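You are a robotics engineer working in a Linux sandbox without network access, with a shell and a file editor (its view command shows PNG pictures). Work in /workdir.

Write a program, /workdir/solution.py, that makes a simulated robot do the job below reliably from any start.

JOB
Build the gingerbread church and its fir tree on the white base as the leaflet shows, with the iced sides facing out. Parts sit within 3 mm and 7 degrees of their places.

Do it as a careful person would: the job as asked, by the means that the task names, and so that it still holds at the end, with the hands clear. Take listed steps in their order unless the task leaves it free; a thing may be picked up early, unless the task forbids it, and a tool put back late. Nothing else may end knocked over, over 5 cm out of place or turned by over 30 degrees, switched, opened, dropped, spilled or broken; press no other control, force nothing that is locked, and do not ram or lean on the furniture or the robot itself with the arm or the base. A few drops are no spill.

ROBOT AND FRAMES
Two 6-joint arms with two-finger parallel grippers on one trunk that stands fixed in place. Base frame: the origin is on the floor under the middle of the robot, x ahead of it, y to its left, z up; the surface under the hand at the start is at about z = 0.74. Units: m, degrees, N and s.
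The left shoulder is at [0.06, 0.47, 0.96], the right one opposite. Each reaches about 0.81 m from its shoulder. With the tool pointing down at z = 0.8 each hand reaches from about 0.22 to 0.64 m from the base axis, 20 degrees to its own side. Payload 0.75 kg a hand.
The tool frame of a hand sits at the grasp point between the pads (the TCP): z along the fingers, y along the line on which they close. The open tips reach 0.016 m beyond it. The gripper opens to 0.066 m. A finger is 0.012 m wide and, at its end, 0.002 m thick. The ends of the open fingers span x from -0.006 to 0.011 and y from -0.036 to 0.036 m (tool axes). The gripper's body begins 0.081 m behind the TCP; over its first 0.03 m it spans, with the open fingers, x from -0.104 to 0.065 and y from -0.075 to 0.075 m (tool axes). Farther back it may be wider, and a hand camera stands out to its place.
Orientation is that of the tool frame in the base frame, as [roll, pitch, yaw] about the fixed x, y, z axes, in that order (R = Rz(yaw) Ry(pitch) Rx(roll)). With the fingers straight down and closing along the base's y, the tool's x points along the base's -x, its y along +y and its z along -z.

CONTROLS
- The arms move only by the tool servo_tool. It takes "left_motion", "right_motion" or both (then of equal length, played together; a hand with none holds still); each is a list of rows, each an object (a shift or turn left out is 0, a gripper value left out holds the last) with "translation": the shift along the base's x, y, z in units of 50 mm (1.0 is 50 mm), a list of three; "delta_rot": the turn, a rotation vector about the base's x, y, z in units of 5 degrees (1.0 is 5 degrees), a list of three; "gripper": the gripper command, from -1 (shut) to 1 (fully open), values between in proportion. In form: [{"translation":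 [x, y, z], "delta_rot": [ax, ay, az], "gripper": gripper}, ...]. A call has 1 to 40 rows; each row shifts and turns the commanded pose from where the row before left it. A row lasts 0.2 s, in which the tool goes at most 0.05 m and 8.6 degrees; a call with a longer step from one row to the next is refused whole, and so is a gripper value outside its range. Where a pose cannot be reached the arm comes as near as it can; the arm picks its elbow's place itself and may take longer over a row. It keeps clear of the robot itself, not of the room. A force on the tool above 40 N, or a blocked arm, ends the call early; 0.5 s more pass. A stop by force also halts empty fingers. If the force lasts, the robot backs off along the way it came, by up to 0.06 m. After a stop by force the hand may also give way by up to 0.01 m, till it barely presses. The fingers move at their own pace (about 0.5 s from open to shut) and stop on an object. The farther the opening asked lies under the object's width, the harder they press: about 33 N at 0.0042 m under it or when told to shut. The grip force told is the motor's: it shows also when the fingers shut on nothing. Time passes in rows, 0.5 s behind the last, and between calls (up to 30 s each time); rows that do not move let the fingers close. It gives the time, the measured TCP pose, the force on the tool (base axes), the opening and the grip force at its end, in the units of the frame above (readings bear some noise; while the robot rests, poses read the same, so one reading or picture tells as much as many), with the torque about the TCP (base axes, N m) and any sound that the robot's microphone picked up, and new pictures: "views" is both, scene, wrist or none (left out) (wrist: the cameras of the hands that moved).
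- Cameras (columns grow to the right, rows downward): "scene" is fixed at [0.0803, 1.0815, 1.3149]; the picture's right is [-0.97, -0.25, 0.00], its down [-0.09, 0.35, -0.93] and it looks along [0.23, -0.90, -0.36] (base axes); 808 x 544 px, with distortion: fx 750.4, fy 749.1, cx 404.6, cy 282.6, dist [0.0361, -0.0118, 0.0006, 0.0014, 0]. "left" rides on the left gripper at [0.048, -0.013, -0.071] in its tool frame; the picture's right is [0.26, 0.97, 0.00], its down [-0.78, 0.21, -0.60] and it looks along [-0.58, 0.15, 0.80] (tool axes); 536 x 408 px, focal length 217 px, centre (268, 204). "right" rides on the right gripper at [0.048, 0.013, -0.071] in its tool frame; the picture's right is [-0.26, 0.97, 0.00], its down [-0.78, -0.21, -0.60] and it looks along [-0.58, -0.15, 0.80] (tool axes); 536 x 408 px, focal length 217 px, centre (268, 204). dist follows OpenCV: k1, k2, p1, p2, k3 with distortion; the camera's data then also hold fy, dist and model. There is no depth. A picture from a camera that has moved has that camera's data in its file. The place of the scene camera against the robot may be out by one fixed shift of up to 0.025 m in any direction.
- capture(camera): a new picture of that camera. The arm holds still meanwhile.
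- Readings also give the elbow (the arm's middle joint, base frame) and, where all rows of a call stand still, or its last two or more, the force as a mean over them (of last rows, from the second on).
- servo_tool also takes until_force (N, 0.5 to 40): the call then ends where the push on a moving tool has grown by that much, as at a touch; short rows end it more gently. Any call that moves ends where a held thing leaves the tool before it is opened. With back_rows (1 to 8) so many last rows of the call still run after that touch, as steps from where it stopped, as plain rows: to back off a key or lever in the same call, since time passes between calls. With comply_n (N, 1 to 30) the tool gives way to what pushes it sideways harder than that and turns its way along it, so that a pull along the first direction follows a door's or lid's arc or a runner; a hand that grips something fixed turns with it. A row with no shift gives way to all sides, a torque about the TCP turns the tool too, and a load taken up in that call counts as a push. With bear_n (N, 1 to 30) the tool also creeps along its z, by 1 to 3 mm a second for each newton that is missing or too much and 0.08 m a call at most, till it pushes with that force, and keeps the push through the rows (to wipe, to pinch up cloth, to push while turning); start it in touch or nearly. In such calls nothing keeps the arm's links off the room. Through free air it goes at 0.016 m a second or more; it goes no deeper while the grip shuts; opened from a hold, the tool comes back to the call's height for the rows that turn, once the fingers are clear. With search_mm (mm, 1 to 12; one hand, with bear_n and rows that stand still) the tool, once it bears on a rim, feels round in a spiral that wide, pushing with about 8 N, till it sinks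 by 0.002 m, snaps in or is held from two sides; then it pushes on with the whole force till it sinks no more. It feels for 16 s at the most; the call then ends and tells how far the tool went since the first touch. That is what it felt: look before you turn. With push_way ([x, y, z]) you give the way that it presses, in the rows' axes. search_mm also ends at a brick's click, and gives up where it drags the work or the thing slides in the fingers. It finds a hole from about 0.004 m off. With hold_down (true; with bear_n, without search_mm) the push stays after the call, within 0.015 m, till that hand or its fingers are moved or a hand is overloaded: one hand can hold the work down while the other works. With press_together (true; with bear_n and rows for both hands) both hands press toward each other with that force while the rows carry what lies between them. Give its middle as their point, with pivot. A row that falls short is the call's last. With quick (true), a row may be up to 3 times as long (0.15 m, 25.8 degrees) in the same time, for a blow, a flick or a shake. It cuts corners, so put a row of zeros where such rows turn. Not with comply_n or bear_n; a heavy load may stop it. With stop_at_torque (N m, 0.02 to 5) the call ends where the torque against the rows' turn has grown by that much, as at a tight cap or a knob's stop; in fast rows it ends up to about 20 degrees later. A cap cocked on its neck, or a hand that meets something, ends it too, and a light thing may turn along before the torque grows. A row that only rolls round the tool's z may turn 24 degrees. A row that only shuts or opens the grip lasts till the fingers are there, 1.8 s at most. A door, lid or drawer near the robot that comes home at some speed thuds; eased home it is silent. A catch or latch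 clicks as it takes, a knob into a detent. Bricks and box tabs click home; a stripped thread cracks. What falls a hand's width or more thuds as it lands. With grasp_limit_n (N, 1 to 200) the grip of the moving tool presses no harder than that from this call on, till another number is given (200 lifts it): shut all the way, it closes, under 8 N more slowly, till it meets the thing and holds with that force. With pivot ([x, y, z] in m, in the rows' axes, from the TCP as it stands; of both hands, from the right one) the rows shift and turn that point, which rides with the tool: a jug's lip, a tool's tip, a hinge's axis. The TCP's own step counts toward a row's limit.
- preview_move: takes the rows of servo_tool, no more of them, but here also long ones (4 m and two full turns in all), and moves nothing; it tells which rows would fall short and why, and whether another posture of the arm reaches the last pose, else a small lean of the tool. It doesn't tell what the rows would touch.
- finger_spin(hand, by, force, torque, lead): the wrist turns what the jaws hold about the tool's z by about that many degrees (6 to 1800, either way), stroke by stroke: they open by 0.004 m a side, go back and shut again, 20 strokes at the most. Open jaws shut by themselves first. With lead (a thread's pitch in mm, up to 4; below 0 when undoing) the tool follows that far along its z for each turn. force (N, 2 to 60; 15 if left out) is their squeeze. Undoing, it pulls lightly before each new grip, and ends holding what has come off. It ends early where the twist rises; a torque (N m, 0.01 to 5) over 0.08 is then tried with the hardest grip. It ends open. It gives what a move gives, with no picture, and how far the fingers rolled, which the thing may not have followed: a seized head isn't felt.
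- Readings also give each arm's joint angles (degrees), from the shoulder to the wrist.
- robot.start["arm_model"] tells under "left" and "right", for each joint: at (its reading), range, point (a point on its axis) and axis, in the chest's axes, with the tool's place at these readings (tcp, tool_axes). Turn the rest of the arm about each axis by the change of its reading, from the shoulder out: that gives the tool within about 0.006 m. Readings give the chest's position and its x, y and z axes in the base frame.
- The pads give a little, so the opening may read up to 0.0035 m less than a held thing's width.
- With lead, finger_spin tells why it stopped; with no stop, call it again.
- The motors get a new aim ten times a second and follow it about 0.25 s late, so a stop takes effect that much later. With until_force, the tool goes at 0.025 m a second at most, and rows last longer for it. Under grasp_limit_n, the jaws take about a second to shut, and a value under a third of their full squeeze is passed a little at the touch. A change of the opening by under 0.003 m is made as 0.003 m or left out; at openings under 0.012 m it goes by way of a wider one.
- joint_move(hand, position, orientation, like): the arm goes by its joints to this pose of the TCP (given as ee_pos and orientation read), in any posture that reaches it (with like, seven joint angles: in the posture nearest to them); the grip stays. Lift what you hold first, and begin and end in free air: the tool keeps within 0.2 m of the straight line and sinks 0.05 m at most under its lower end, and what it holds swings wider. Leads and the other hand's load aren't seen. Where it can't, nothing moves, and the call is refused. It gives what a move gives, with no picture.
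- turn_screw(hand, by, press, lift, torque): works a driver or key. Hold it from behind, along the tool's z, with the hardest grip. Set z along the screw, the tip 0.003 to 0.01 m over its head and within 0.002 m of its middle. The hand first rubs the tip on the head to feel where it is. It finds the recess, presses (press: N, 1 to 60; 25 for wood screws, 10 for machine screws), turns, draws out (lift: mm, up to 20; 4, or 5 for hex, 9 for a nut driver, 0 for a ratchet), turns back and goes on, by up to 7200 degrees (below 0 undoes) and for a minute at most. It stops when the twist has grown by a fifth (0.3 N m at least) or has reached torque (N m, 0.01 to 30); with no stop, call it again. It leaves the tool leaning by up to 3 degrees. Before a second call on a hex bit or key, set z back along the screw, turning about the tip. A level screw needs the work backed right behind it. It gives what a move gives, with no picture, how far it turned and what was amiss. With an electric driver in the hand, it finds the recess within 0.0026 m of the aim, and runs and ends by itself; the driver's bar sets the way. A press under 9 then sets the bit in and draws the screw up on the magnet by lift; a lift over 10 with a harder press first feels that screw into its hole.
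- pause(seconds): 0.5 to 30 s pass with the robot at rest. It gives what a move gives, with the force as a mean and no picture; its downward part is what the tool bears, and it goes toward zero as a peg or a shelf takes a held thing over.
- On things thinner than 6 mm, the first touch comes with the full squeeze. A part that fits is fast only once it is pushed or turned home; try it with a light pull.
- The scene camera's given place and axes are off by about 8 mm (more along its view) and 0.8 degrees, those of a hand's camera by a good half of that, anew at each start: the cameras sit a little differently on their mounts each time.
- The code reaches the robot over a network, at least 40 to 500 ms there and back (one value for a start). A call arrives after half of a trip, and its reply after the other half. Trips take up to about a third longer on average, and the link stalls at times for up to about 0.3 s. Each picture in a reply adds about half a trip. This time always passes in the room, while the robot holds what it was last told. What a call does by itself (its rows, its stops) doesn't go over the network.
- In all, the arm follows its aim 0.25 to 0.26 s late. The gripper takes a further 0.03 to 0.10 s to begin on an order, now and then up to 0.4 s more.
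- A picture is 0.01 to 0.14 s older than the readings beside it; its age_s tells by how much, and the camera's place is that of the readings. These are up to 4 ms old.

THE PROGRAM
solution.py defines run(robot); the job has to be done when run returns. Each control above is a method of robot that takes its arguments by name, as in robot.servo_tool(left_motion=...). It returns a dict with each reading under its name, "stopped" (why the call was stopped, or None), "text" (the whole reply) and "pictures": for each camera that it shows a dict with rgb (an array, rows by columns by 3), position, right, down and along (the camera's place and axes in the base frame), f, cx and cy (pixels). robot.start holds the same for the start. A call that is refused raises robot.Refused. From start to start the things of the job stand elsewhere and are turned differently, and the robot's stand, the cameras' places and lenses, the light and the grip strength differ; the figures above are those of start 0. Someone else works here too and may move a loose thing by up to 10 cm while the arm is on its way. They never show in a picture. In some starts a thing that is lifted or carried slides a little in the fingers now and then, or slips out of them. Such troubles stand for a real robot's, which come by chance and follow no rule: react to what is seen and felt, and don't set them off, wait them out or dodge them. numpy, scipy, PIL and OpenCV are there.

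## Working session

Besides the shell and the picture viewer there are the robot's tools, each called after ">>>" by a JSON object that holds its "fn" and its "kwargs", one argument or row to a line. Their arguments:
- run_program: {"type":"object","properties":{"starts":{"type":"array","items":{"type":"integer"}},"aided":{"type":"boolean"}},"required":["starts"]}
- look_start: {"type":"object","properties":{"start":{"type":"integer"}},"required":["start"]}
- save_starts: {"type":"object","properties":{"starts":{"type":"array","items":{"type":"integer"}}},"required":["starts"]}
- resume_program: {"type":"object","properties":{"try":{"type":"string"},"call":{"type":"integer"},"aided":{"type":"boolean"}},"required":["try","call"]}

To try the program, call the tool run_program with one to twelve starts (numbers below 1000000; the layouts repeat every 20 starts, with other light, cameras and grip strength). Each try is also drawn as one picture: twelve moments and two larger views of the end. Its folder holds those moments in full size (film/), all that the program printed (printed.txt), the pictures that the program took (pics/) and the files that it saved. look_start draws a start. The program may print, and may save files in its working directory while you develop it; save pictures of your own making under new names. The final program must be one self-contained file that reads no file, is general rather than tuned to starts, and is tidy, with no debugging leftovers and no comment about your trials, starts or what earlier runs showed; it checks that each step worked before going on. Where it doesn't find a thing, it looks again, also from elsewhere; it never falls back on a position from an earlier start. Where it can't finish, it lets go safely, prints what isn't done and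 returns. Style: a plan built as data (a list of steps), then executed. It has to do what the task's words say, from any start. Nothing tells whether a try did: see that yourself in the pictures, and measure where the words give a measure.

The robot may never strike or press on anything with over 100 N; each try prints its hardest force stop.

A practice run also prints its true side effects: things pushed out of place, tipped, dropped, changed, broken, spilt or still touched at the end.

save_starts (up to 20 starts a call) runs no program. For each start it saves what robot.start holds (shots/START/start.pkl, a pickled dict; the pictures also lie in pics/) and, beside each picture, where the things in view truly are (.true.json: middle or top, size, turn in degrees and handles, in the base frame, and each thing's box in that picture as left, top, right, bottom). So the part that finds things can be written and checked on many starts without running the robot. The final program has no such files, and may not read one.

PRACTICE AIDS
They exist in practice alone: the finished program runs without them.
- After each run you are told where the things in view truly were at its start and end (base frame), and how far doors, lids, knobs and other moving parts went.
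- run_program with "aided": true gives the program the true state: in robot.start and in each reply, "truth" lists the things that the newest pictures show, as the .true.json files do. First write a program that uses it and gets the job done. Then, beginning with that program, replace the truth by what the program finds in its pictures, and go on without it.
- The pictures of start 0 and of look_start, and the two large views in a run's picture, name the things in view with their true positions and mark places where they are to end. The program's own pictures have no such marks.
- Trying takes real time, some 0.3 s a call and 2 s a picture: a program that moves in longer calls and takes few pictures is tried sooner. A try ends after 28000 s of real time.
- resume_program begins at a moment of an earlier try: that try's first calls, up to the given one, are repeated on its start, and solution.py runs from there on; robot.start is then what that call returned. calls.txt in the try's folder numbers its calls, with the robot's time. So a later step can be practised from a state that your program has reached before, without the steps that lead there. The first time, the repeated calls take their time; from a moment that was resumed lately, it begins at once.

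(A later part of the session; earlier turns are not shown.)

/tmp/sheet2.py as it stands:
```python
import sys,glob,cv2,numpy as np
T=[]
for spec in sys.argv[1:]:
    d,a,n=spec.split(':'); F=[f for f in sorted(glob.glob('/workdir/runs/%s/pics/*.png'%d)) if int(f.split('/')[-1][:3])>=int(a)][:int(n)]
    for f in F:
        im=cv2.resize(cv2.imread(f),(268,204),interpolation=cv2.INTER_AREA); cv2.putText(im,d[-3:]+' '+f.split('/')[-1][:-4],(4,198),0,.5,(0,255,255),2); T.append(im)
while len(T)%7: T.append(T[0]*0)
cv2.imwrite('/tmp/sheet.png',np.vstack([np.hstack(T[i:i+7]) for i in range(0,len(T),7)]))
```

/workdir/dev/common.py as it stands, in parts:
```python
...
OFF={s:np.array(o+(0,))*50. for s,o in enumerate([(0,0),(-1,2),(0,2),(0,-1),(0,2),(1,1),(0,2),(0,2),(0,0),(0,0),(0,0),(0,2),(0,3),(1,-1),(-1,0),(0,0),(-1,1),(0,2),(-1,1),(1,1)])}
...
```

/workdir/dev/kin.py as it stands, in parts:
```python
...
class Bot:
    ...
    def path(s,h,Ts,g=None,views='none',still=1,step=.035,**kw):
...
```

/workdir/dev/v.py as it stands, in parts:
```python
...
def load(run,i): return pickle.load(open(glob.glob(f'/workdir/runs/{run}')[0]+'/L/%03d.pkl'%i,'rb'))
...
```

>>> {"fn": "run_program", "kwargs": {
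  "starts": [4140,2149,3141,5143,148,70150,153,9154,156,31159,145,172]
}}

```text
start 4140: the program ran to its end; ended at 1053 s after 380 calls; force stops 0; side effects: none; picture: runs/041_start4140/film.png
truly, at the start (base frame, m): gingerbread gable wall middle [0.53, -0.27, 0.802], turned -90.0 degrees; gingerbread gable wall middle [0.53, -0.415, 0.802], turned -90.0 degrees; gingerbread long wall middle [0.44, -0.285, 0.785], turned -90.0 degrees; gingerbread long wall middle [0.44, -0.425, 0.785], turned -90.0 degrees; gingerbread narrow tower wall middle [0.53, 0.34, 0.813], turned -90.0 degrees; gingerbread narrow tower wall middle [0.53, 0.255, 0.813], turned -90.0 degrees; gingerbread wide tower wall middle [0.53, 0.165, 0.813], turned -90.0 degrees; gingerbread wide tower wall middle [0.425, 0.325, 0.813], turned -90.0 degrees; gingerbread spire foot middle [0.425, 0.17, 0.779], turned -90.0 degrees; gingerbread spire top middle [0.425, 0.245, 0.804], turned -90.0 degrees; gingerbread fir tree foot middle [0.315, 0.21, 0.777], turned -90.0 degrees; gingerbread fir tree top middle [0.315, 0.31, 0.787], turned -90.0 degrees; gingerbread roof middle [0.3, -0.15, 0.762], turned -90.0 degrees; gingerbread roof middle [0.3, 0.04, 0.762], turned -90.0 degrees; peppermint stick middle [0.295, -0.38, 0.763], turned -90.0 degrees; gingerbread tower lid middle [0.38, -0.345, 0.757], turned 160.0 degrees
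truly, at the end (base frame, m): gingerbread gable wall middle [0.46, -0.169, 0.808], turned 0.0 degrees; gingerbread gable wall middle [0.461, -0.047, 0.808], turned 180.0 degrees; gingerbread long wall middle [0.419, -0.108, 0.791], turned -90.0 degrees; gingerbread narrow tower wall middle [0.46, 0.023, 0.819], turned -180.0 degrees; gingerbread wide tower wall middle [0.434, 0.0, 0.819], turned -89.0 degrees; gingerbread wide tower wall middle [0.486, 0.0, 0.819], turned 90.0 degrees; gingerbread spire foot middle [0.46, 0.0, 0.912], turned 180.0 degrees; gingerbread spire top middle [0.46, 0.0, 0.946], turned -90.0 degrees; gingerbread fir tree foot middle [0.415, 0.062, 0.783], turned -180.0 degrees; gingerbread fir tree top middle [0.415, 0.061, 0.805], turned 91.0 degrees; gingerbread roof middle [0.495, -0.108, 0.85], turned 90.0 degrees; gingerbread roof middle [0.425, -0.108, 0.85], turned 90.0 degrees; peppermint stick middle [0.46, -0.109, 0.867], turned 90.0 degrees; gingerbread tower lid middle [0.46, 0.0, 0.884], turned -90.0 degrees
Mishap: the tower lid slipped out of the fingers.
Mishap: the tower lid has moved.

start 2149: the program ran to its end; ended at 890 s after 320 calls; force stops 0; side effects: none; picture: runs/041_start2149/film.png
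truly, at the start (base frame, m): gingerbread gable wall middle [0.53, -0.27, 0.802], turned -90.0 degrees; gingerbread gable wall middle [0.53, -0.415, 0.802], turned -90.0 degrees; gingerbread long wall middle [0.44, -0.285, 0.785], turned -90.0 degrees; gingerbread long wall middle [0.44, -0.425, 0.785], turned -90.0 degrees; gingerbread narrow tower wall middle [0.53, 0.34, 0.813], turned -90.0 degrees; gingerbread narrow tower wall middle [0.53, 0.255, 0.813], turned -90.0 degrees; gingerbread wide tower wall middle [0.53, 0.165, 0.813], turned -90.0 degrees; gingerbread wide tower wall middle [0.425, 0.325, 0.813], turned -90.0 degrees; gingerbread spire foot middle [0.425, 0.17, 0.779], turned -90.0 degrees; gingerbread spire top middle [0.425, 0.245, 0.804], turned -90.0 degrees; gingerbread fir tree foot middle [0.315, 0.21, 0.777], turned -90.0 degrees; gingerbread fir tree top middle [0.315, 0.31, 0.787], turned -90.0 degrees; gingerbread roof middle [0.3, -0.15, 0.762], turned -90.0 degrees; gingerbread roof middle [0.3, 0.04, 0.762], turned -90.0 degrees; peppermint stick middle [0.295, -0.38, 0.763], turned -90.0 degrees; gingerbread tower lid middle [0.362, -0.347, 0.757], turned -69.0 degrees
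truly, at the end (base frame, m): gingerbread gable wall middle [0.46, -0.169, 0.808], turned 0.0 degrees; gingerbread gable wall middle [0.461, -0.047, 0.808], turned 180.0 degrees; gingerbread long wall middle [0.419, -0.108, 0.791], turned -90.0 degrees; gingerbread narrow tower wall middle [0.46, 0.023, 0.819], turned -180.0 degrees; gingerbread wide tower wall middle [0.434, 0.0, 0.819], turned -89.0 degrees; gingerbread wide tower wall middle [0.486, -0.001, 0.819], turned 90.0 degrees; gingerbread spire foot middle [0.46, 0.0, 0.912], turned -180.0 degrees; gingerbread spire top middle [0.46, 0.0, 0.945], turned -90.0 degrees; gingerbread fir tree foot middle [0.415, 0.062, 0.783], turned -180.0 degrees; gingerbread fir tree top middle [0.414, 0.062, 0.805], turned 91.0 degrees; gingerbread roof middle [0.496, -0.108, 0.85], turned 90.0 degrees; gingerbread roof middle [0.426, -0.108, 0.85], turned 90.0 degrees; peppermint stick middle [0.461, -0.108, 0.867], turned 90.0 degrees; gingerbread tower lid middle [0.46, 0.0, 0.883], turned 90.0 degrees

start 3141: the program ran to its end; ended at 981 s after 353 calls; force stops 0; side effects: none; picture: runs/041_start3141/film.png
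truly, at the start (base frame, m): gingerbread gable wall middle [0.48, -0.17, 0.802], turned -90.0 degrees; gingerbread gable wall middle [0.48, -0.315, 0.802], turned -90.0 degrees; gingerbread long wall middle [0.39, -0.185, 0.785], turned -90.0 degrees; gingerbread long wall middle [0.39, -0.325, 0.785], turned -90.0 degrees; gingerbread narrow tower wall middle [0.48, 0.44, 0.813], turned -90.0 degrees; gingerbread narrow tower wall middle [0.48, 0.355, 0.813], turned -90.0 degrees; gingerbread wide tower wall middle [0.48, 0.265, 0.813], turned -90.0 degrees; gingerbread wide tower wall middle [0.375, 0.425, 0.813], turned -90.0 degrees; gingerbread spire foot middle [0.375, 0.27, 0.779], turned -90.0 degrees; gingerbread spire top middle [0.375, 0.345, 0.804], turned -90.0 degrees; gingerbread fir tree foot middle [0.265, 0.31, 0.777], turned -90.0 degrees; gingerbread fir tree top middle [0.265, 0.41, 0.787], turned -90.0 degrees; gingerbread roof middle [0.25, -0.05, 0.762], turned -90.0 degrees; gingerbread roof middle [0.25, 0.14, 0.762], turned -90.0 degrees; peppermint stick middle [0.245, -0.28, 0.763], turned -90.0 degrees; gingerbread tower lid middle [0.331, -0.229, 0.757], turned 100.0 degrees
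truly, at the end (base frame, m): gingerbread gable wall middle [0.41, -0.069, 0.808], turned 0.0 degrees; gingerbread gable wall middle [0.41, 0.053, 0.808], turned -180.0 degrees; gingerbread long wall middle [0.369, -0.008, 0.791], turned -90.0 degrees; gingerbread narrow tower wall middle [0.411, 0.123, 0.82], turned -180.0 degrees; gingerbread wide tower wall middle [0.384, 0.1, 0.819], turned -90.0 degrees; gingerbread wide tower wall middle [0.436, 0.1, 0.819], turned 90.0 degrees; gingerbread spire foot middle [0.41, 0.1, 0.912], turned 180.0 degrees; gingerbread spire top middle [0.41, 0.1, 0.946], turned 90.0 degrees; gingerbread fir tree foot middle [0.366, 0.162, 0.783], turned 180.0 degrees; gingerbread fir tree top middle [0.366, 0.161, 0.805], turned 90.0 degrees; gingerbread roof middle [0.375, -0.007, 0.85], turned -90.0 degrees; gingerbread roof middle [0.445, -0.009, 0.85], turned 90.0 degrees; peppermint stick middle [0.41, -0.008, 0.867], turned 90.0 degrees; gingerbread tower lid middle [0.41, 0.1, 0.884], turned -90.0 degrees

start 5143: the program ran to its end; ended at 1168 s after 399 calls; force stops 0; side effects: none; picture: runs/041_start5143/film.png
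truly, at the start (base frame, m): gingerbread gable wall middle [0.53, -0.32, 0.802], turned -90.0 degrees; gingerbread gable wall middle [0.53, -0.465, 0.802], turned -90.0 degrees; gingerbread long wall middle [0.44, -0.335, 0.785], turned -90.0 degrees; gingerbread long wall middle [0.44, -0.475, 0.785], turned -90.0 degrees; gingerbread narrow tower wall middle [0.53, 0.29, 0.813], turned -90.0 degrees; gingerbread narrow tower wall middle [0.53, 0.205, 0.813], turned -90.0 degrees; gingerbread wide tower wall middle [0.53, 0.115, 0.813], turned -90.0 degrees; gingerbread wide tower wall middle [0.425, 0.275, 0.813], turned -90.0 degrees; gingerbread spire foot middle [0.425, 0.12, 0.779], turned -90.0 degrees; gingerbread spire top middle [0.425, 0.195, 0.804], turned -90.0 degrees; gingerbread fir tree foot middle [0.315, 0.16, 0.777], turned -90.0 degrees; gingerbread fir tree top middle [0.315, 0.26, 0.787], turned -90.0 degrees; gingerbread roof middle [0.3, -0.2, 0.762], turned -90.0 degrees; gingerbread roof middle [0.3, -0.01, 0.762], turned -90.0 degrees; peppermint stick middle [0.295, -0.43, 0.763], turned -90.0 degrees; gingerbread tower lid middle [0.37, -0.452, 0.757], turned -167.0 degrees
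truly, at the end (base frame, m): gingerbread gable wall middle [0.46, -0.219, 0.808], turned 0.0 degrees; gingerbread gable wall middle [0.46, -0.097, 0.808], turned -180.0 degrees; gingerbread long wall middle [0.419, -0.157, 0.791], turned -90.0 degrees; gingerbread narrow tower wall middle [0.461, -0.073, 0.819], turned 0.0 degrees; gingerbread narrow tower wall middle [0.46, -0.027, 0.819], turned 180.0 degrees; gingerbread wide tower wall middle [0.434, -0.049, 0.819], turned -90.0 degrees; gingerbread wide tower wall middle [0.486, -0.05, 0.819], turned 90.0 degrees; gingerbread spire foot middle [0.46, -0.05, 0.912], turned 0.0 degrees; gingerbread spire top middle [0.46, -0.05, 0.946], turned -90.0 degrees; gingerbread fir tree foot middle [0.415, 0.012, 0.783], turned 180.0 degrees; gingerbread fir tree top middle [0.415, 0.012, 0.805], turned 90.0 degrees; gingerbread roof middle [0.495, -0.157, 0.85], turned 90.0 degrees; gingerbread roof middle [0.425, -0.157, 0.85], turned 90.0 degrees; peppermint stick middle [0.46, -0.157, 0.867], turned 90.0 degrees; gingerbread tower lid middle [0.46, -0.05, 0.883], turned 90.0 degrees

start 148: the program ran to its end; ended at 1033 s after 368 calls; force stops 0; side effects: none; picture: runs/041_start148/film.png
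truly, at the start (base frame, m): gingerbread gable wall middle [0.53, -0.27, 0.802], turned -90.0 degrees; gingerbread gable wall middle [0.53, -0.415, 0.802], turned -90.0 degrees; gingerbread long wall middle [0.44, -0.285, 0.785], turned -90.0 degrees; gingerbread long wall middle [0.44, -0.425, 0.785], turned -90.0 degrees; gingerbread narrow tower wall middle [0.53, 0.34, 0.813], turned -90.0 degrees; gingerbread narrow tower wall middle [0.53, 0.255, 0.813], turned -90.0 degrees; gingerbread wide tower wall middle [0.53, 0.165, 0.813], turned -90.0 degrees; gingerbread wide tower wall middle [0.425, 0.325, 0.813], turned -90.0 degrees; gingerbread spire foot middle [0.425, 0.17, 0.779], turned -90.0 degrees; gingerbread spire top middle [0.425, 0.245, 0.804], turned -90.0 degrees; gingerbread fir tree foot middle [0.315, 0.21, 0.777], turned -90.0 degrees; gingerbread fir tree top middle [0.315, 0.31, 0.787], turned -90.0 degrees; gingerbread roof middle [0.3, -0.15, 0.762], turned -90.0 degrees; gingerbread roof middle [0.3, 0.04, 0.762], turned -90.0 degrees; peppermint stick middle [0.295, -0.38, 0.763], turned -90.0 degrees; gingerbread tower lid middle [0.353, -0.355, 0.757], turned -154.0 degrees
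truly, at the end (base frame, m): gingerbread gable wall middle [0.46, -0.169, 0.808], turned 0.0 degrees; gingerbread gable wall middle [0.46, -0.047, 0.808], turned -180.0 degrees; gingerbread long wall middle [0.419, -0.108, 0.791], turned -90.0 degrees; gingerbread narrow tower wall middle [0.46, 0.023, 0.819], turned -179.0 degrees; gingerbread wide tower wall middle [0.434, 0.0, 0.819], turned -90.0 degrees; gingerbread wide tower wall middle [0.486, -0.001, 0.819], turned 90.0 degrees; gingerbread spire foot middle [0.461, -0.001, 0.912], turned 180.0 degrees; gingerbread spire top middle [0.46, -0.001, 0.945], turned -90.0 degrees; gingerbread fir tree foot middle [0.415, 0.062, 0.783], turned 180.0 degrees; gingerbread fir tree top middle [0.415, 0.061, 0.805], turned 90.0 degrees; gingerbread roof middle [0.495, -0.108, 0.85], turned 90.0 degrees; gingerbread roof middle [0.425, -0.108, 0.85], turned 90.0 degrees; peppermint stick middle [0.46, -0.108, 0.867], turned 90.0 degrees; gingerbread tower lid middle [0.461, -0.001, 0.883], turned 90.0 degrees
Mishap: the roof has moved.
Mishap: the spire foot does not line up with its place.

start 70150: the program ran to its end; ended at 1150 s after 387 calls; force stops 0; side effects: none; picture: runs/041_start70150/film.png
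truly, at the start (base frame, m): gingerbread gable wall middle [0.53, -0.27, 0.802], turned -90.0 degrees; gingerbread gable wall middle [0.53, -0.415, 0.802], turned -90.0 degrees; gingerbread long wall middle [0.44, -0.285, 0.785], turned -90.0 degrees; gingerbread long wall middle [0.44, -0.425, 0.785], turned -90.0 degrees; gingerbread narrow tower wall middle [0.53, 0.34, 0.813], turned -90.0 degrees; gingerbread narrow tower wall middle [0.53, 0.255, 0.813], turned -90.0 degrees; gingerbread wide tower wall middle [0.53, 0.165, 0.813], turned -90.0 degrees; gingerbread wide tower wall middle [0.425, 0.325, 0.813], turned -90.0 degrees; gingerbread spire foot middle [0.425, 0.17, 0.779], turned -90.0 degrees; gingerbread spire top middle [0.425, 0.245, 0.804], turned -90.0 degrees; gingerbread fir tree foot middle [0.315, 0.21, 0.777], turned -90.0 degrees; gingerbread fir tree top middle [0.315, 0.31, 0.787], turned -90.0 degrees; gingerbread roof middle [0.3, -0.15, 0.762], turned -90.0 degrees; gingerbread roof middle [0.3, 0.04, 0.762], turned -90.0 degrees; peppermint stick middle [0.295, -0.38, 0.763], turned -90.0 degrees; gingerbread tower lid middle [0.368, -0.316, 0.757], turned 135.0 degrees
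truly, at the end (base frame, m): gingerbread gable wall middle [0.46, -0.169, 0.808], turned 0.0 degrees; gingerbread gable wall middle [0.46, -0.047, 0.808], turned -180.0 degrees; gingerbread long wall middle [0.419, -0.108, 0.791], turned -90.0 degrees; gingerbread narrow tower wall middle [0.461, -0.023, 0.819], turned 0.0 degrees; gingerbread narrow tower wall middle [0.461, 0.023, 0.819], turned -179.0 degrees; gingerbread wide tower wall middle [0.434, 0.0, 0.819], turned -90.0 degrees; gingerbread wide tower wall middle [0.487, 0.0, 0.82], turned 90.0 degrees; gingerbread spire foot middle [0.461, -0.001, 0.912], turned 180.0 degrees; gingerbread spire top middle [0.461, 0.0, 0.946], turned -90.0 degrees; gingerbread fir tree foot middle [0.416, 0.062, 0.783], turned 180.0 degrees; gingerbread fir tree top middle [0.416, 0.061, 0.805], turned 90.0 degrees; gingerbread roof middle [0.495, -0.109, 0.85], turned -90.0 degrees; gingerbread roof middle [0.425, -0.108, 0.85], turned 90.0 degrees; peppermint stick middle [0.46, -0.108, 0.867], turned 90.0 degrees; gingerbread tower lid middle [0.461, -0.001, 0.884], turned -90.0 degrees
Mishap: the roof has moved.

start 153: the program ran to its end; ended at 1116 s after 376 calls; force stops 0; side effects: none; picture: runs/041_start153/film.png
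truly, at the start (base frame, m): gingerbread gable wall middle [0.58, -0.32, 0.802], turned -90.0 degrees; gingerbread gable wall middle [0.58, -0.465, 0.802], turned -90.0 degrees; gingerbread long wall middle [0.49, -0.335, 0.785], turned -90.0 degrees; gingerbread long wall middle [0.49, -0.475, 0.785], turned -90.0 degrees; gingerbread narrow tower wall middle [0.58, 0.29, 0.813], turned -90.0 degrees; gingerbread narrow tower wall middle [0.58, 0.205, 0.813], turned -90.0 degrees; gingerbread wide tower wall middle [0.58, 0.115, 0.813], turned -90.0 degrees; gingerbread wide tower wall middle [0.475, 0.275, 0.813], turned -90.0 degrees; gingerbread spire foot middle [0.475, 0.12, 0.779], turned -90.0 degrees; gingerbread spire top middle [0.475, 0.195, 0.804], turned -90.0 degrees; gingerbread fir tree foot middle [0.365, 0.16, 0.777], turned -90.0 degrees; gingerbread fir tree top middle [0.365, 0.26, 0.787], turned -90.0 degrees; gingerbread roof middle [0.35, -0.2, 0.762], turned -90.0 degrees; gingerbread roof middle [0.35, -0.01, 0.762], turned -90.0 degrees; peppermint stick middle [0.345, -0.43, 0.763], turned -90.0 degrees; gingerbread tower lid middle [0.408, -0.449, 0.757], turned 142.0 degrees
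truly, at the end (base frame, m): gingerbread gable wall middle [0.51, -0.219, 0.808], turned 0.0 degrees; gingerbread gable wall middle [0.51, -0.097, 0.808], turned -180.0 degrees; gingerbread long wall middle [0.469, -0.159, 0.791], turned -90.0 degrees; gingerbread narrow tower wall middle [0.51, -0.027, 0.819], turned -180.0 degrees; gingerbread wide tower wall middle [0.484, -0.05, 0.819], turned -90.0 degrees; gingerbread wide tower wall middle [0.536, -0.05, 0.819], turned 90.0 degrees; gingerbread spire foot middle [0.51, -0.051, 0.912], turned 0.0 degrees; gingerbread spire top middle [0.51, -0.051, 0.946], turned -91.0 degrees; gingerbread fir tree foot middle [0.466, 0.012, 0.783], turned 180.0 degrees; gingerbread fir tree top middle [0.466, 0.011, 0.805], turned 90.0 degrees; gingerbread roof middle [0.475, -0.158, 0.85], turned -90.0 degrees; peppermint stick middle [0.51, -0.157, 0.867], turned 90.0 degrees; gingerbread tower lid middle [0.511, -0.051, 0.883], turned -90.0 degrees

start 9154: the program ran to its end; ended at 1100 s after 366 calls; force stops 0; side effects: none; picture: runs/041_start9154/film.png
truly, at the start (base frame, m): gingerbread gable wall middle [0.48, -0.27, 0.802], turned -90.0 degrees; gingerbread gable wall middle [0.48, -0.415, 0.802], turned -90.0 degrees; gingerbread long wall middle [0.39, -0.285, 0.785], turned -90.0 degrees; gingerbread long wall middle [0.39, -0.425, 0.785], turned -90.0 degrees; gingerbread narrow tower wall middle [0.48, 0.34, 0.813], turned -90.0 degrees; gingerbread narrow tower wall middle [0.48, 0.255, 0.813], turned -90.0 degrees; gingerbread wide tower wall middle [0.48, 0.165, 0.813], turned -90.0 degrees; gingerbread wide tower wall middle [0.375, 0.325, 0.813], turned -90.0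 degrees; gingerbread spire foot middle [0.375, 0.17, 0.779], turned -90.0 degrees; gingerbread spire top middle [0.375, 0.245, 0.804], turned -90.0 degrees; gingerbread fir tree foot middle [0.265, 0.21, 0.777], turned -90.0 degrees; gingerbread fir tree top middle [0.265, 0.31, 0.787], turned -90.0 degrees; gingerbread roof middle [0.25, -0.15, 0.762], turned -90.0 degrees; gingerbread roof middle [0.25, 0.04, 0.762], turned -90.0 degrees; peppermint stick middle [0.245, -0.38, 0.763], turned -90.0 degrees; gingerbread tower lid middle [0.319, -0.34, 0.757], turned 158.0 degrees
truly, at the end (base frame, m): gingerbread gable wall middle [0.41, -0.169, 0.808], turned 0.0 degrees; gingerbread gable wall middle [0.41, -0.047, 0.808], turned -180.0 degrees; gingerbread long wall middle [0.369, -0.108, 0.791], turned -90.0 degrees; gingerbread narrow tower wall middle [0.41, -0.023, 0.819], turned 0.0 degrees; gingerbread narrow tower wall middle [0.41, 0.024, 0.82], turned -180.0 degrees; gingerbread wide tower wall middle [0.384, 0.0, 0.819], turned -90.0 degrees; gingerbread wide tower wall middle [0.436, 0.0, 0.819], turned 90.0 degrees; gingerbread spire foot middle [0.41, 0.001, 0.912], turned 179.0 degrees; gingerbread spire top middle [0.41, 0.001, 0.946], turned 89.0 degrees; gingerbread fir tree foot middle [0.365, 0.062, 0.783], turned -180.0 degrees; gingerbread fir tree top middle [0.366, 0.061, 0.805], turned 91.0 degrees; gingerbread roof middle [0.445, -0.108, 0.85], turned 90.0 degrees; gingerbread roof middle [0.375, -0.108, 0.85], turned 90.0 degrees; peppermint stick middle [0.41, -0.108, 0.867], turned 90.0 degrees; gingerbread tower lid middle [0.41, 0.001, 0.884], turned -91.0 degrees
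Mishap: there is no free way for the right arm.
Mishap: there is no free way for the right arm.
Mishap: there is no free way for the right arm.

start 156: the program ran to its end; ended at 895 s after 322 calls; force stops 0; side effects: none; picture: runs/041_start156/film.png
truly, at the start (base frame, m): gingerbread gable wall middle [0.48, -0.22, 0.802], turned -90.0 degrees; gingerbread gable wall middle [0.48, -0.365, 0.802], turned -90.0 degrees; gingerbread long wall middle [0.39, -0.235, 0.785], turned -90.0 degrees; gingerbread long wall middle [0.39, -0.375, 0.785], turned -90.0 degrees; gingerbread narrow tower wall middle [0.48, 0.39, 0.813], turned -90.0 degrees; gingerbread narrow tower wall middle [0.48, 0.305, 0.813], turned -90.0 degrees; gingerbread wide tower wall middle [0.48, 0.215, 0.813], turned -90.0 degrees; gingerbread wide tower wall middle [0.375, 0.375, 0.813], turned -90.0 degrees; gingerbread spire foot middle [0.375, 0.22, 0.779], turned -90.0 degrees; gingerbread spire top middle [0.375, 0.295, 0.804], turned -90.0 degrees; gingerbread fir tree foot middle [0.265, 0.26, 0.777], turned -90.0 degrees; gingerbread fir tree top middle [0.265, 0.36, 0.787], turned -90.0 degrees; gingerbread roof middle [0.25, -0.1, 0.762], turned -90.0 degrees; gingerbread roof middle [0.25, 0.09, 0.762], turned -90.0 degrees; peppermint stick middle [0.245, -0.33, 0.763], turned -90.0 degrees; gingerbread tower lid middle [0.325, -0.259, 0.757], turned 37.0 degrees
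truly, at the end (base frame, m): gingerbread gable wall middle [0.411, -0.119, 0.808], turned 0.0 degrees; gingerbread gable wall middle [0.411, 0.003, 0.808], turned -180.0 degrees; gingerbread long wall middle [0.37, -0.058, 0.791], turned -90.0 degrees; gingerbread narrow tower wall middle [0.411, 0.027, 0.819], turned 0.0 degrees; gingerbread narrow tower wall middle [0.411, 0.073, 0.819], turned -180.0 degrees; gingerbread wide tower wall middle [0.384, 0.05, 0.819], turned -90.0 degrees; gingerbread wide tower wall middle [0.436, 0.05, 0.819], turned 90.0 degrees; gingerbread spire foot middle [0.41, 0.05, 0.912], turned 180.0 degrees; gingerbread spire top middle [0.41, 0.05, 0.945], turned 90.0 degrees; gingerbread fir tree foot middle [0.366, 0.112, 0.783], turned -180.0 degrees; gingerbread fir tree top middle [0.366, 0.111, 0.805], turned 90.0 degrees; gingerbread roof middle [0.446, -0.058, 0.85], turned -90.0 degrees; gingerbread roof middle [0.376, -0.058, 0.85], turned 90.0 degrees; peppermint stick middle [0.411, -0.057, 0.867], turned 90.0 degrees; gingerbread tower lid middle [0.41, 0.049, 0.883], turned -90.0 degrees

start 31159: the program ran to its end; ended at 1043 s after 382 calls; force stops 0; side effects: none; picture: runs/041_start31159/film.png
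truly, at the start (base frame, m): gingerbread gable wall middle [0.58, -0.22, 0.802], turned -90.0 degrees; gingerbread gable wall middle [0.58, -0.365, 0.802], turned -90.0 degrees; gingerbread long wall middle [0.49, -0.235, 0.785], turned -90.0 degrees; gingerbread long wall middle [0.49, -0.375, 0.785], turned -90.0 degrees; gingerbread narrow tower wall middle [0.58, 0.39, 0.813], turned -90.0 degrees; gingerbread narrow tower wall middle [0.58, 0.305, 0.813], turned -90.0 degrees; gingerbread wide tower wall middle [0.58, 0.215, 0.813], turned -90.0 degrees; gingerbread wide tower wall middle [0.475, 0.375, 0.813], turned -90.0 degrees; gingerbread spire foot middle [0.475, 0.22, 0.779], turned -90.0 degrees; gingerbread spire top middle [0.475, 0.295, 0.804], turned -90.0 degrees; gingerbread fir tree foot middle [0.365, 0.26, 0.777], turned -90.0 degrees; gingerbread fir tree top middle [0.365, 0.36, 0.787], turned -90.0 degrees; gingerbread roof middle [0.35, -0.1, 0.762], turned -90.0 degrees; gingerbread roof middle [0.35, 0.09, 0.762], turned -90.0 degrees; peppermint stick middle [0.345, -0.33, 0.763], turned -90.0 degrees; gingerbread tower lid middle [0.422, -0.292, 0.757], turned -29.0 degrees
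truly, at the end (base frame, m): gingerbread gable wall middle [0.511, -0.119, 0.808], turned 0.0 degrees; gingerbread gable wall middle [0.511, 0.003, 0.808], turned 180.0 degrees; gingerbread long wall middle [0.47, -0.058, 0.791], turned -90.0 degrees; gingerbread narrow tower wall middle [0.51, 0.027, 0.819], turned 0.0 degrees; gingerbread narrow tower wall middle [0.51, 0.073, 0.819], turned -180.0 degrees; gingerbread wide tower wall middle [0.483, 0.05, 0.82], turned -90.0 degrees; gingerbread wide tower wall middle [0.536, 0.05, 0.819], turned 90.0 degrees; gingerbread spire foot middle [0.511, 0.05, 0.912], turned -180.0 degrees; gingerbread spire top middle [0.511, 0.05, 0.946], turned -90.0 degrees; gingerbread fir tree foot middle [0.466, 0.112, 0.783], turned 180.0 degrees; gingerbread fir tree top middle [0.465, 0.111, 0.805], turned 90.0 degrees; gingerbread roof middle [0.476, -0.057, 0.85], turned -90.0 degrees; gingerbread roof middle [0.546, -0.058, 0.85], turned -90.0 degrees; peppermint stick middle [0.511, -0.057, 0.867], turned 90.0 degrees; gingerbread tower lid middle [0.511, 0.05, 0.884], turned 90.0 degrees

start 145: the program ran to its end; ended at 1051 s after 366 calls; force stops 0; side effects: none; picture: runs/041_start145/film.png
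truly, at the start (base frame, m): gingerbread gable wall middle [0.58, -0.22, 0.802], turned -90.0 degrees; gingerbread gable wall middle [0.58, -0.365, 0.802], turned -90.0 degrees; gingerbread long wall middle [0.49, -0.235, 0.785], turned -90.0 degrees; gingerbread long wall middle [0.49, -0.375, 0.785], turned -90.0 degrees; gingerbread narrow tower wall middle [0.58, 0.39, 0.813], turned -90.0 degrees; gingerbread narrow tower wall middle [0.58, 0.305, 0.813], turned -90.0 degrees; gingerbread wide tower wall middle [0.58, 0.215, 0.813], turned -90.0 degrees; gingerbread wide tower wall middle [0.475, 0.375, 0.813], turned -90.0 degrees; gingerbread spire foot middle [0.475, 0.22, 0.779], turned -90.0 degrees; gingerbread spire top middle [0.475, 0.295, 0.804], turned -90.0 degrees; gingerbread fir tree foot middle [0.365, 0.26, 0.777], turned -90.0 degrees; gingerbread fir tree top middle [0.365, 0.36, 0.787], turned -90.0 degrees; gingerbread roof middle [0.35, -0.1, 0.762], turned -90.0 degrees; gingerbread roof middle [0.35, 0.09, 0.762], turned -90.0 degrees; peppermint stick middle [0.345, -0.33, 0.763], turned -90.0 degrees; gingerbread tower lid middle [0.408, -0.316, 0.757], turned -141.0 degrees
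truly, at the end (base frame, m): gingerbread gable wall middle [0.511, -0.119, 0.808], turned 0.0 degrees; gingerbread gable wall middle [0.511, 0.003, 0.808], turned -180.0 degrees; gingerbread long wall middle [0.469, -0.058, 0.791], turned -90.0 degrees; gingerbread narrow tower wall middle [0.511, 0.027, 0.819], turned 0.0 degrees; gingerbread narrow tower wall middle [0.511, 0.073, 0.819], turned 180.0 degrees; gingerbread wide tower wall middle [0.484, 0.049, 0.82], turned -90.0 degrees; gingerbread wide tower wall middle [0.536, 0.049, 0.819], turned 90.0 degrees; gingerbread spire foot middle [0.51, 0.05, 0.912], turned -180.0 degrees; gingerbread spire top middle [0.51, 0.05, 0.946], turned -90.0 degrees; gingerbread fir tree foot middle [0.465, 0.112, 0.783], turned 180.0 degrees; gingerbread fir tree top middle [0.465, 0.111, 0.805], turned 91.0 degrees; gingerbread roof middle [0.476, -0.058, 0.85], turned -90.0 degrees; gingerbread roof middle [0.546, -0.058, 0.85], turned -90.0 degrees; peppermint stick middle [0.511, -0.058, 0.867], turned 90.0 degrees; gingerbread tower lid middle [0.511, 0.049, 0.884], turned -90.0 degrees
Mishap: the long wall slipped out of the fingers.
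Mishap: the right arm was stopped.
Mishap: the right arm was stopped.

start 172: the program ran to its end; ended at 1069 s after 401 calls; force stops 0; side effects: none; picture: runs/041_start172/film.png
truly, at the start (base frame, m): gingerbread gable wall middle [0.53, -0.12, 0.802], turned -90.0 degrees; gingerbread gable wall middle [0.53, -0.265, 0.802], turned -90.0 degrees; gingerbread long wall middle [0.44, -0.135, 0.785], turned -90.0 degrees; gingerbread long wall middle [0.44, -0.275, 0.785], turned -90.0 degrees; gingerbread narrow tower wall middle [0.53, 0.49, 0.813], turned -90.0 degrees; gingerbread narrow tower wall middle [0.53, 0.405, 0.813], turned -90.0 degrees; gingerbread wide tower wall middle [0.53, 0.315, 0.813], turned -90.0 degrees; gingerbread wide tower wall middle [0.425, 0.475, 0.813], turned -90.0 degrees; gingerbread spire foot middle [0.425, 0.32, 0.779], turned -90.0 degrees; gingerbread spire top middle [0.425, 0.395, 0.804], turned -90.0 degrees; gingerbread fir tree foot middle [0.315, 0.36, 0.777], turned -90.0 degrees; gingerbread fir tree top middle [0.315, 0.46, 0.787], turned -90.0 degrees; gingerbread roof middle [0.3, 0.0, 0.762], turned -90.0 degrees; gingerbread roof middle [0.3, 0.19, 0.762], turned -90.0 degrees; peppermint stick middle [0.295, -0.23, 0.763], turned -90.0 degrees; gingerbread tower lid middle [0.363, -0.338, 0.757], turned 70.0 degrees
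truly, at the end (base frame, m): gingerbread gable wall middle [0.461, -0.019, 0.808], turned 0.0 degrees; gingerbread gable wall middle [0.461, 0.103, 0.808], turned -180.0 degrees; gingerbread long wall middle [0.419, 0.042, 0.791], turned -90.0 degrees; gingerbread narrow tower wall middle [0.461, 0.173, 0.819], turned -180.0 degrees; gingerbread wide tower wall middle [0.434, 0.15, 0.819], turned -90.0 degrees; gingerbread wide tower wall middle [0.486, 0.149, 0.819], turned 90.0 degrees; gingerbread spire foot middle [0.461, 0.149, 0.912], turned 180.0 degrees; gingerbread spire top middle [0.46, 0.15, 0.945], turned 90.0 degrees; gingerbread fir tree foot middle [0.416, 0.212, 0.783], turned -180.0 degrees; gingerbread fir tree top middle [0.416, 0.212, 0.805], turned 90.0 degrees; gingerbread roof middle [0.426, 0.042, 0.85], turned -90.0 degrees; gingerbread roof middle [0.496, 0.042, 0.85], turned 90.0 degrees; peppermint stick middle [0.461, 0.043, 0.867], turned 90.0 degrees; gingerbread tower lid middle [0.46, 0.149, 0.883], turned -90.0 degrees
```

```bash
cd /workdir; python /tmp/sheet2.py 041_start145:62:42
```

```text
(no output)
```

View /tmp/sheet.png

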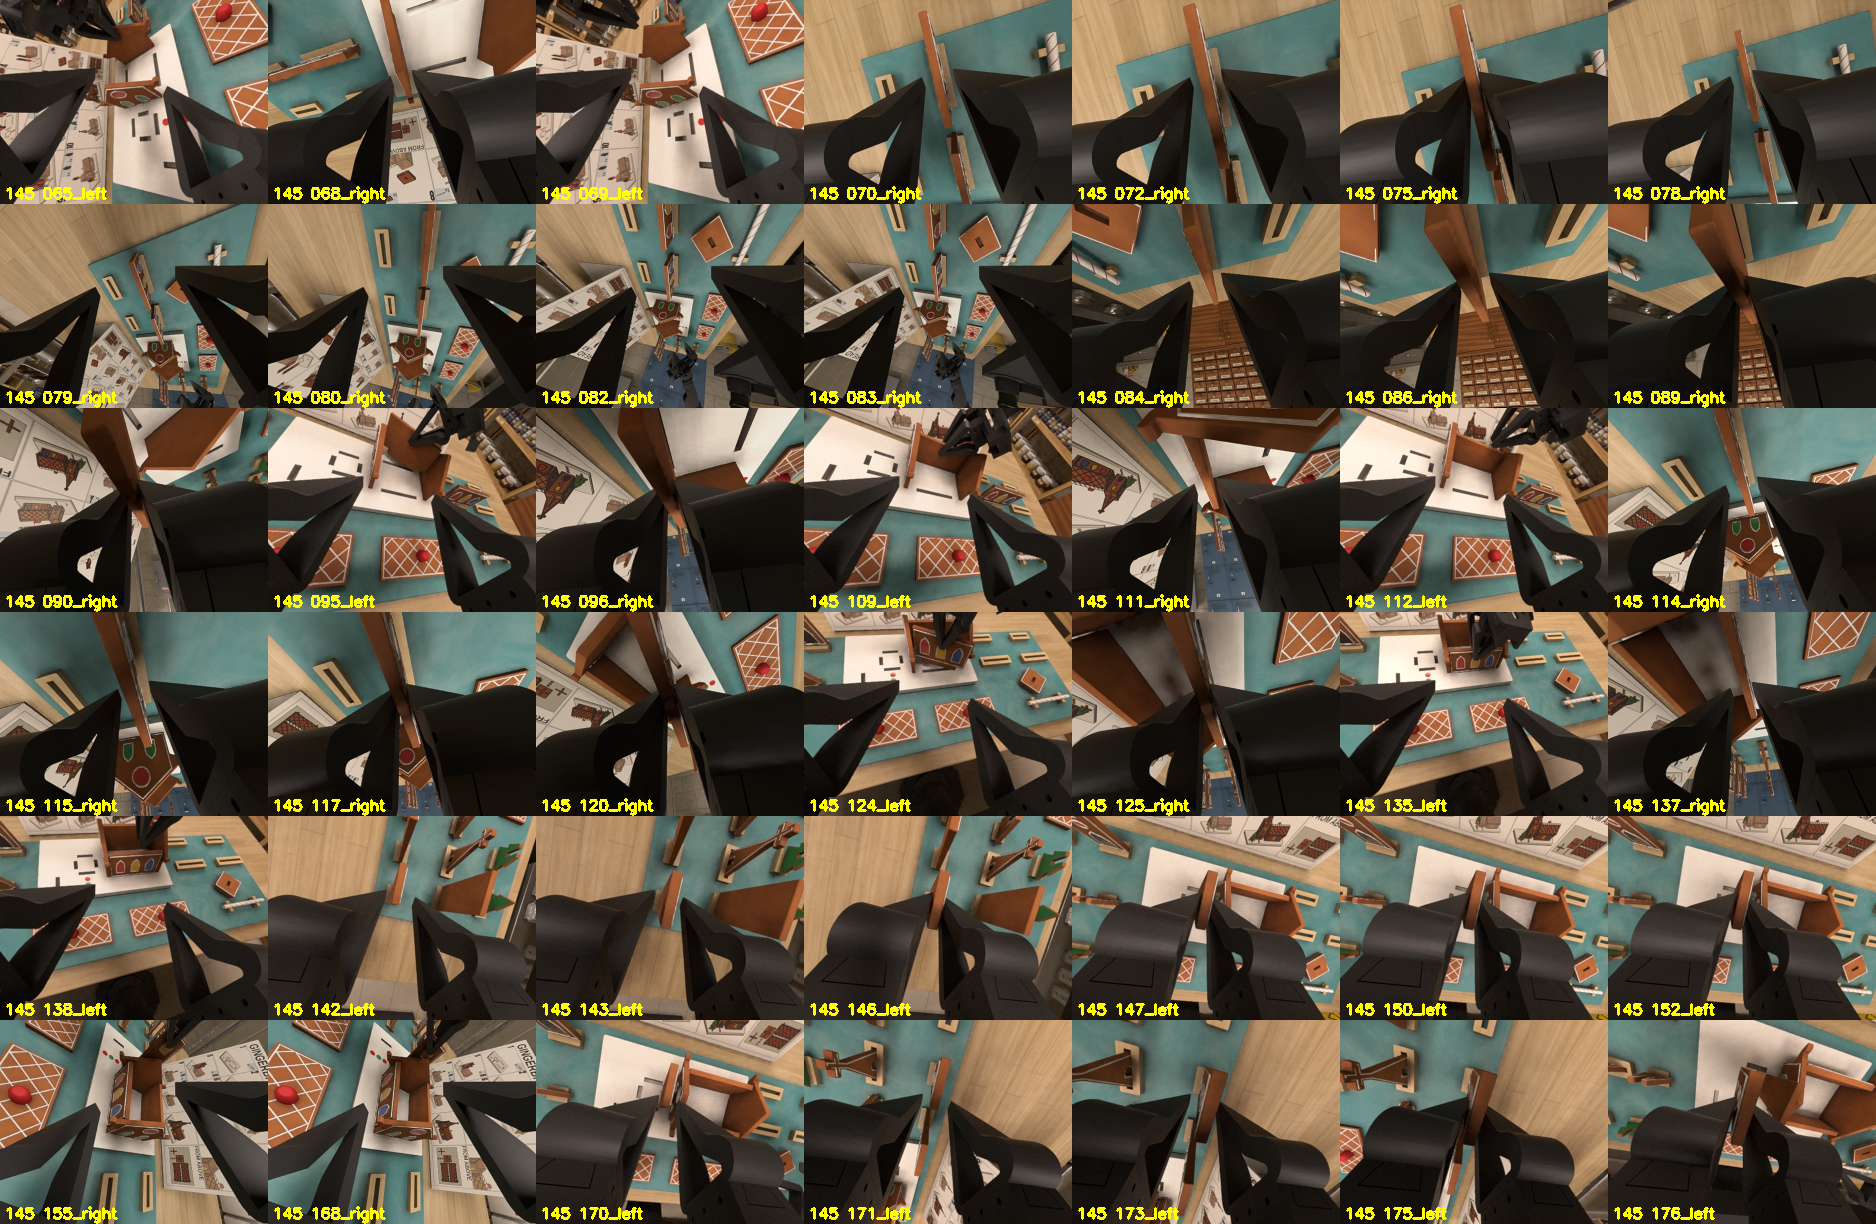

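```bash
cd /workdir; grep -v "servo_tool$" runs/041_start145/calls.txt | head; sed -n 125,140p runs/041_start145/calls.txt | tr '\n' ';'; cat > /tmp/sheet3.py <<'E'
import sys,glob,cv2,json,numpy as np
sys.path[:0]=['/workdir/dev','/workdir/src']
from common import OFF
T=[]
for d in sorted(glob.glob('/workdir/runs/041_start*')):
    s=int(d.split('start')[1]); F=sorted(f for f in glob.glob(d+'/pics/*.png') if 'scene' not in f)
    def crop(f,p,r):
        c=json.load(open(f[:-3]+'json')); v=(np.array(p)+OFF[s%20])/1000-c['position']; z=v@c['along']
        u,w=c['cx']+c['f']*(v@c['right'])/z,c['cy']+c['f']*(v@c['down'])/z; k=150/(c['f']*r/z)
        im=cv2.warpAffine(cv2.imread(f),np.array([[k,0,150-k*u],[0,k,150-k*w]]),(300,300),flags=cv2.INTER_CUBIC)
        cv2.putText(im,'%d %s'%(s,f.split('/')[-1][:-4]),(4,294),0,.5,(0,255,255),2); return im,u,w,z
    # a witness picture of the open nave, about half-way through, and the two last looks
    best=None
    for f in F[int(.36*len(F)):int(.56*len(F))]:
        im,u,w,z=crop(f,(460,-70,810),.13)
        if z>.13 and 90<u<446 and 30<w<190:
            q=abs(u-268)/3+abs(w-105)
            if best is None or q<best[0]: best=(q,im)
    T+=[best[1] if best else np.zeros((300,300,3),np.uint8)]+[crop(f,(460,-60,850),.16)[0] for f in F[-2:]]
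cv2.imwrite('/tmp/sheet.png',np.vstack([np.hstack(T[i:i+6]) for i in range(0,len(T),6)]))
E
python /tmp/sheet3.py
```

```text
125 392.6 s servo_tool;126 395.5 s servo_tool;127 396.7 s servo_tool;128 397.7 s servo_tool;129 398.9 s servo_tool;130 400.0 s servo_tool;131 400.9 s servo_tool;132 402.3 s servo_tool;133 403.4 s servo_tool;134 404.4 s servo_tool;135 405.6 s servo_tool;136 406.5 s servo_tool;137 407.5 s servo_tool;138 410.8 s servo_tool;139 413.0 s servo_tool;140 419.7 s servo_tool;
```

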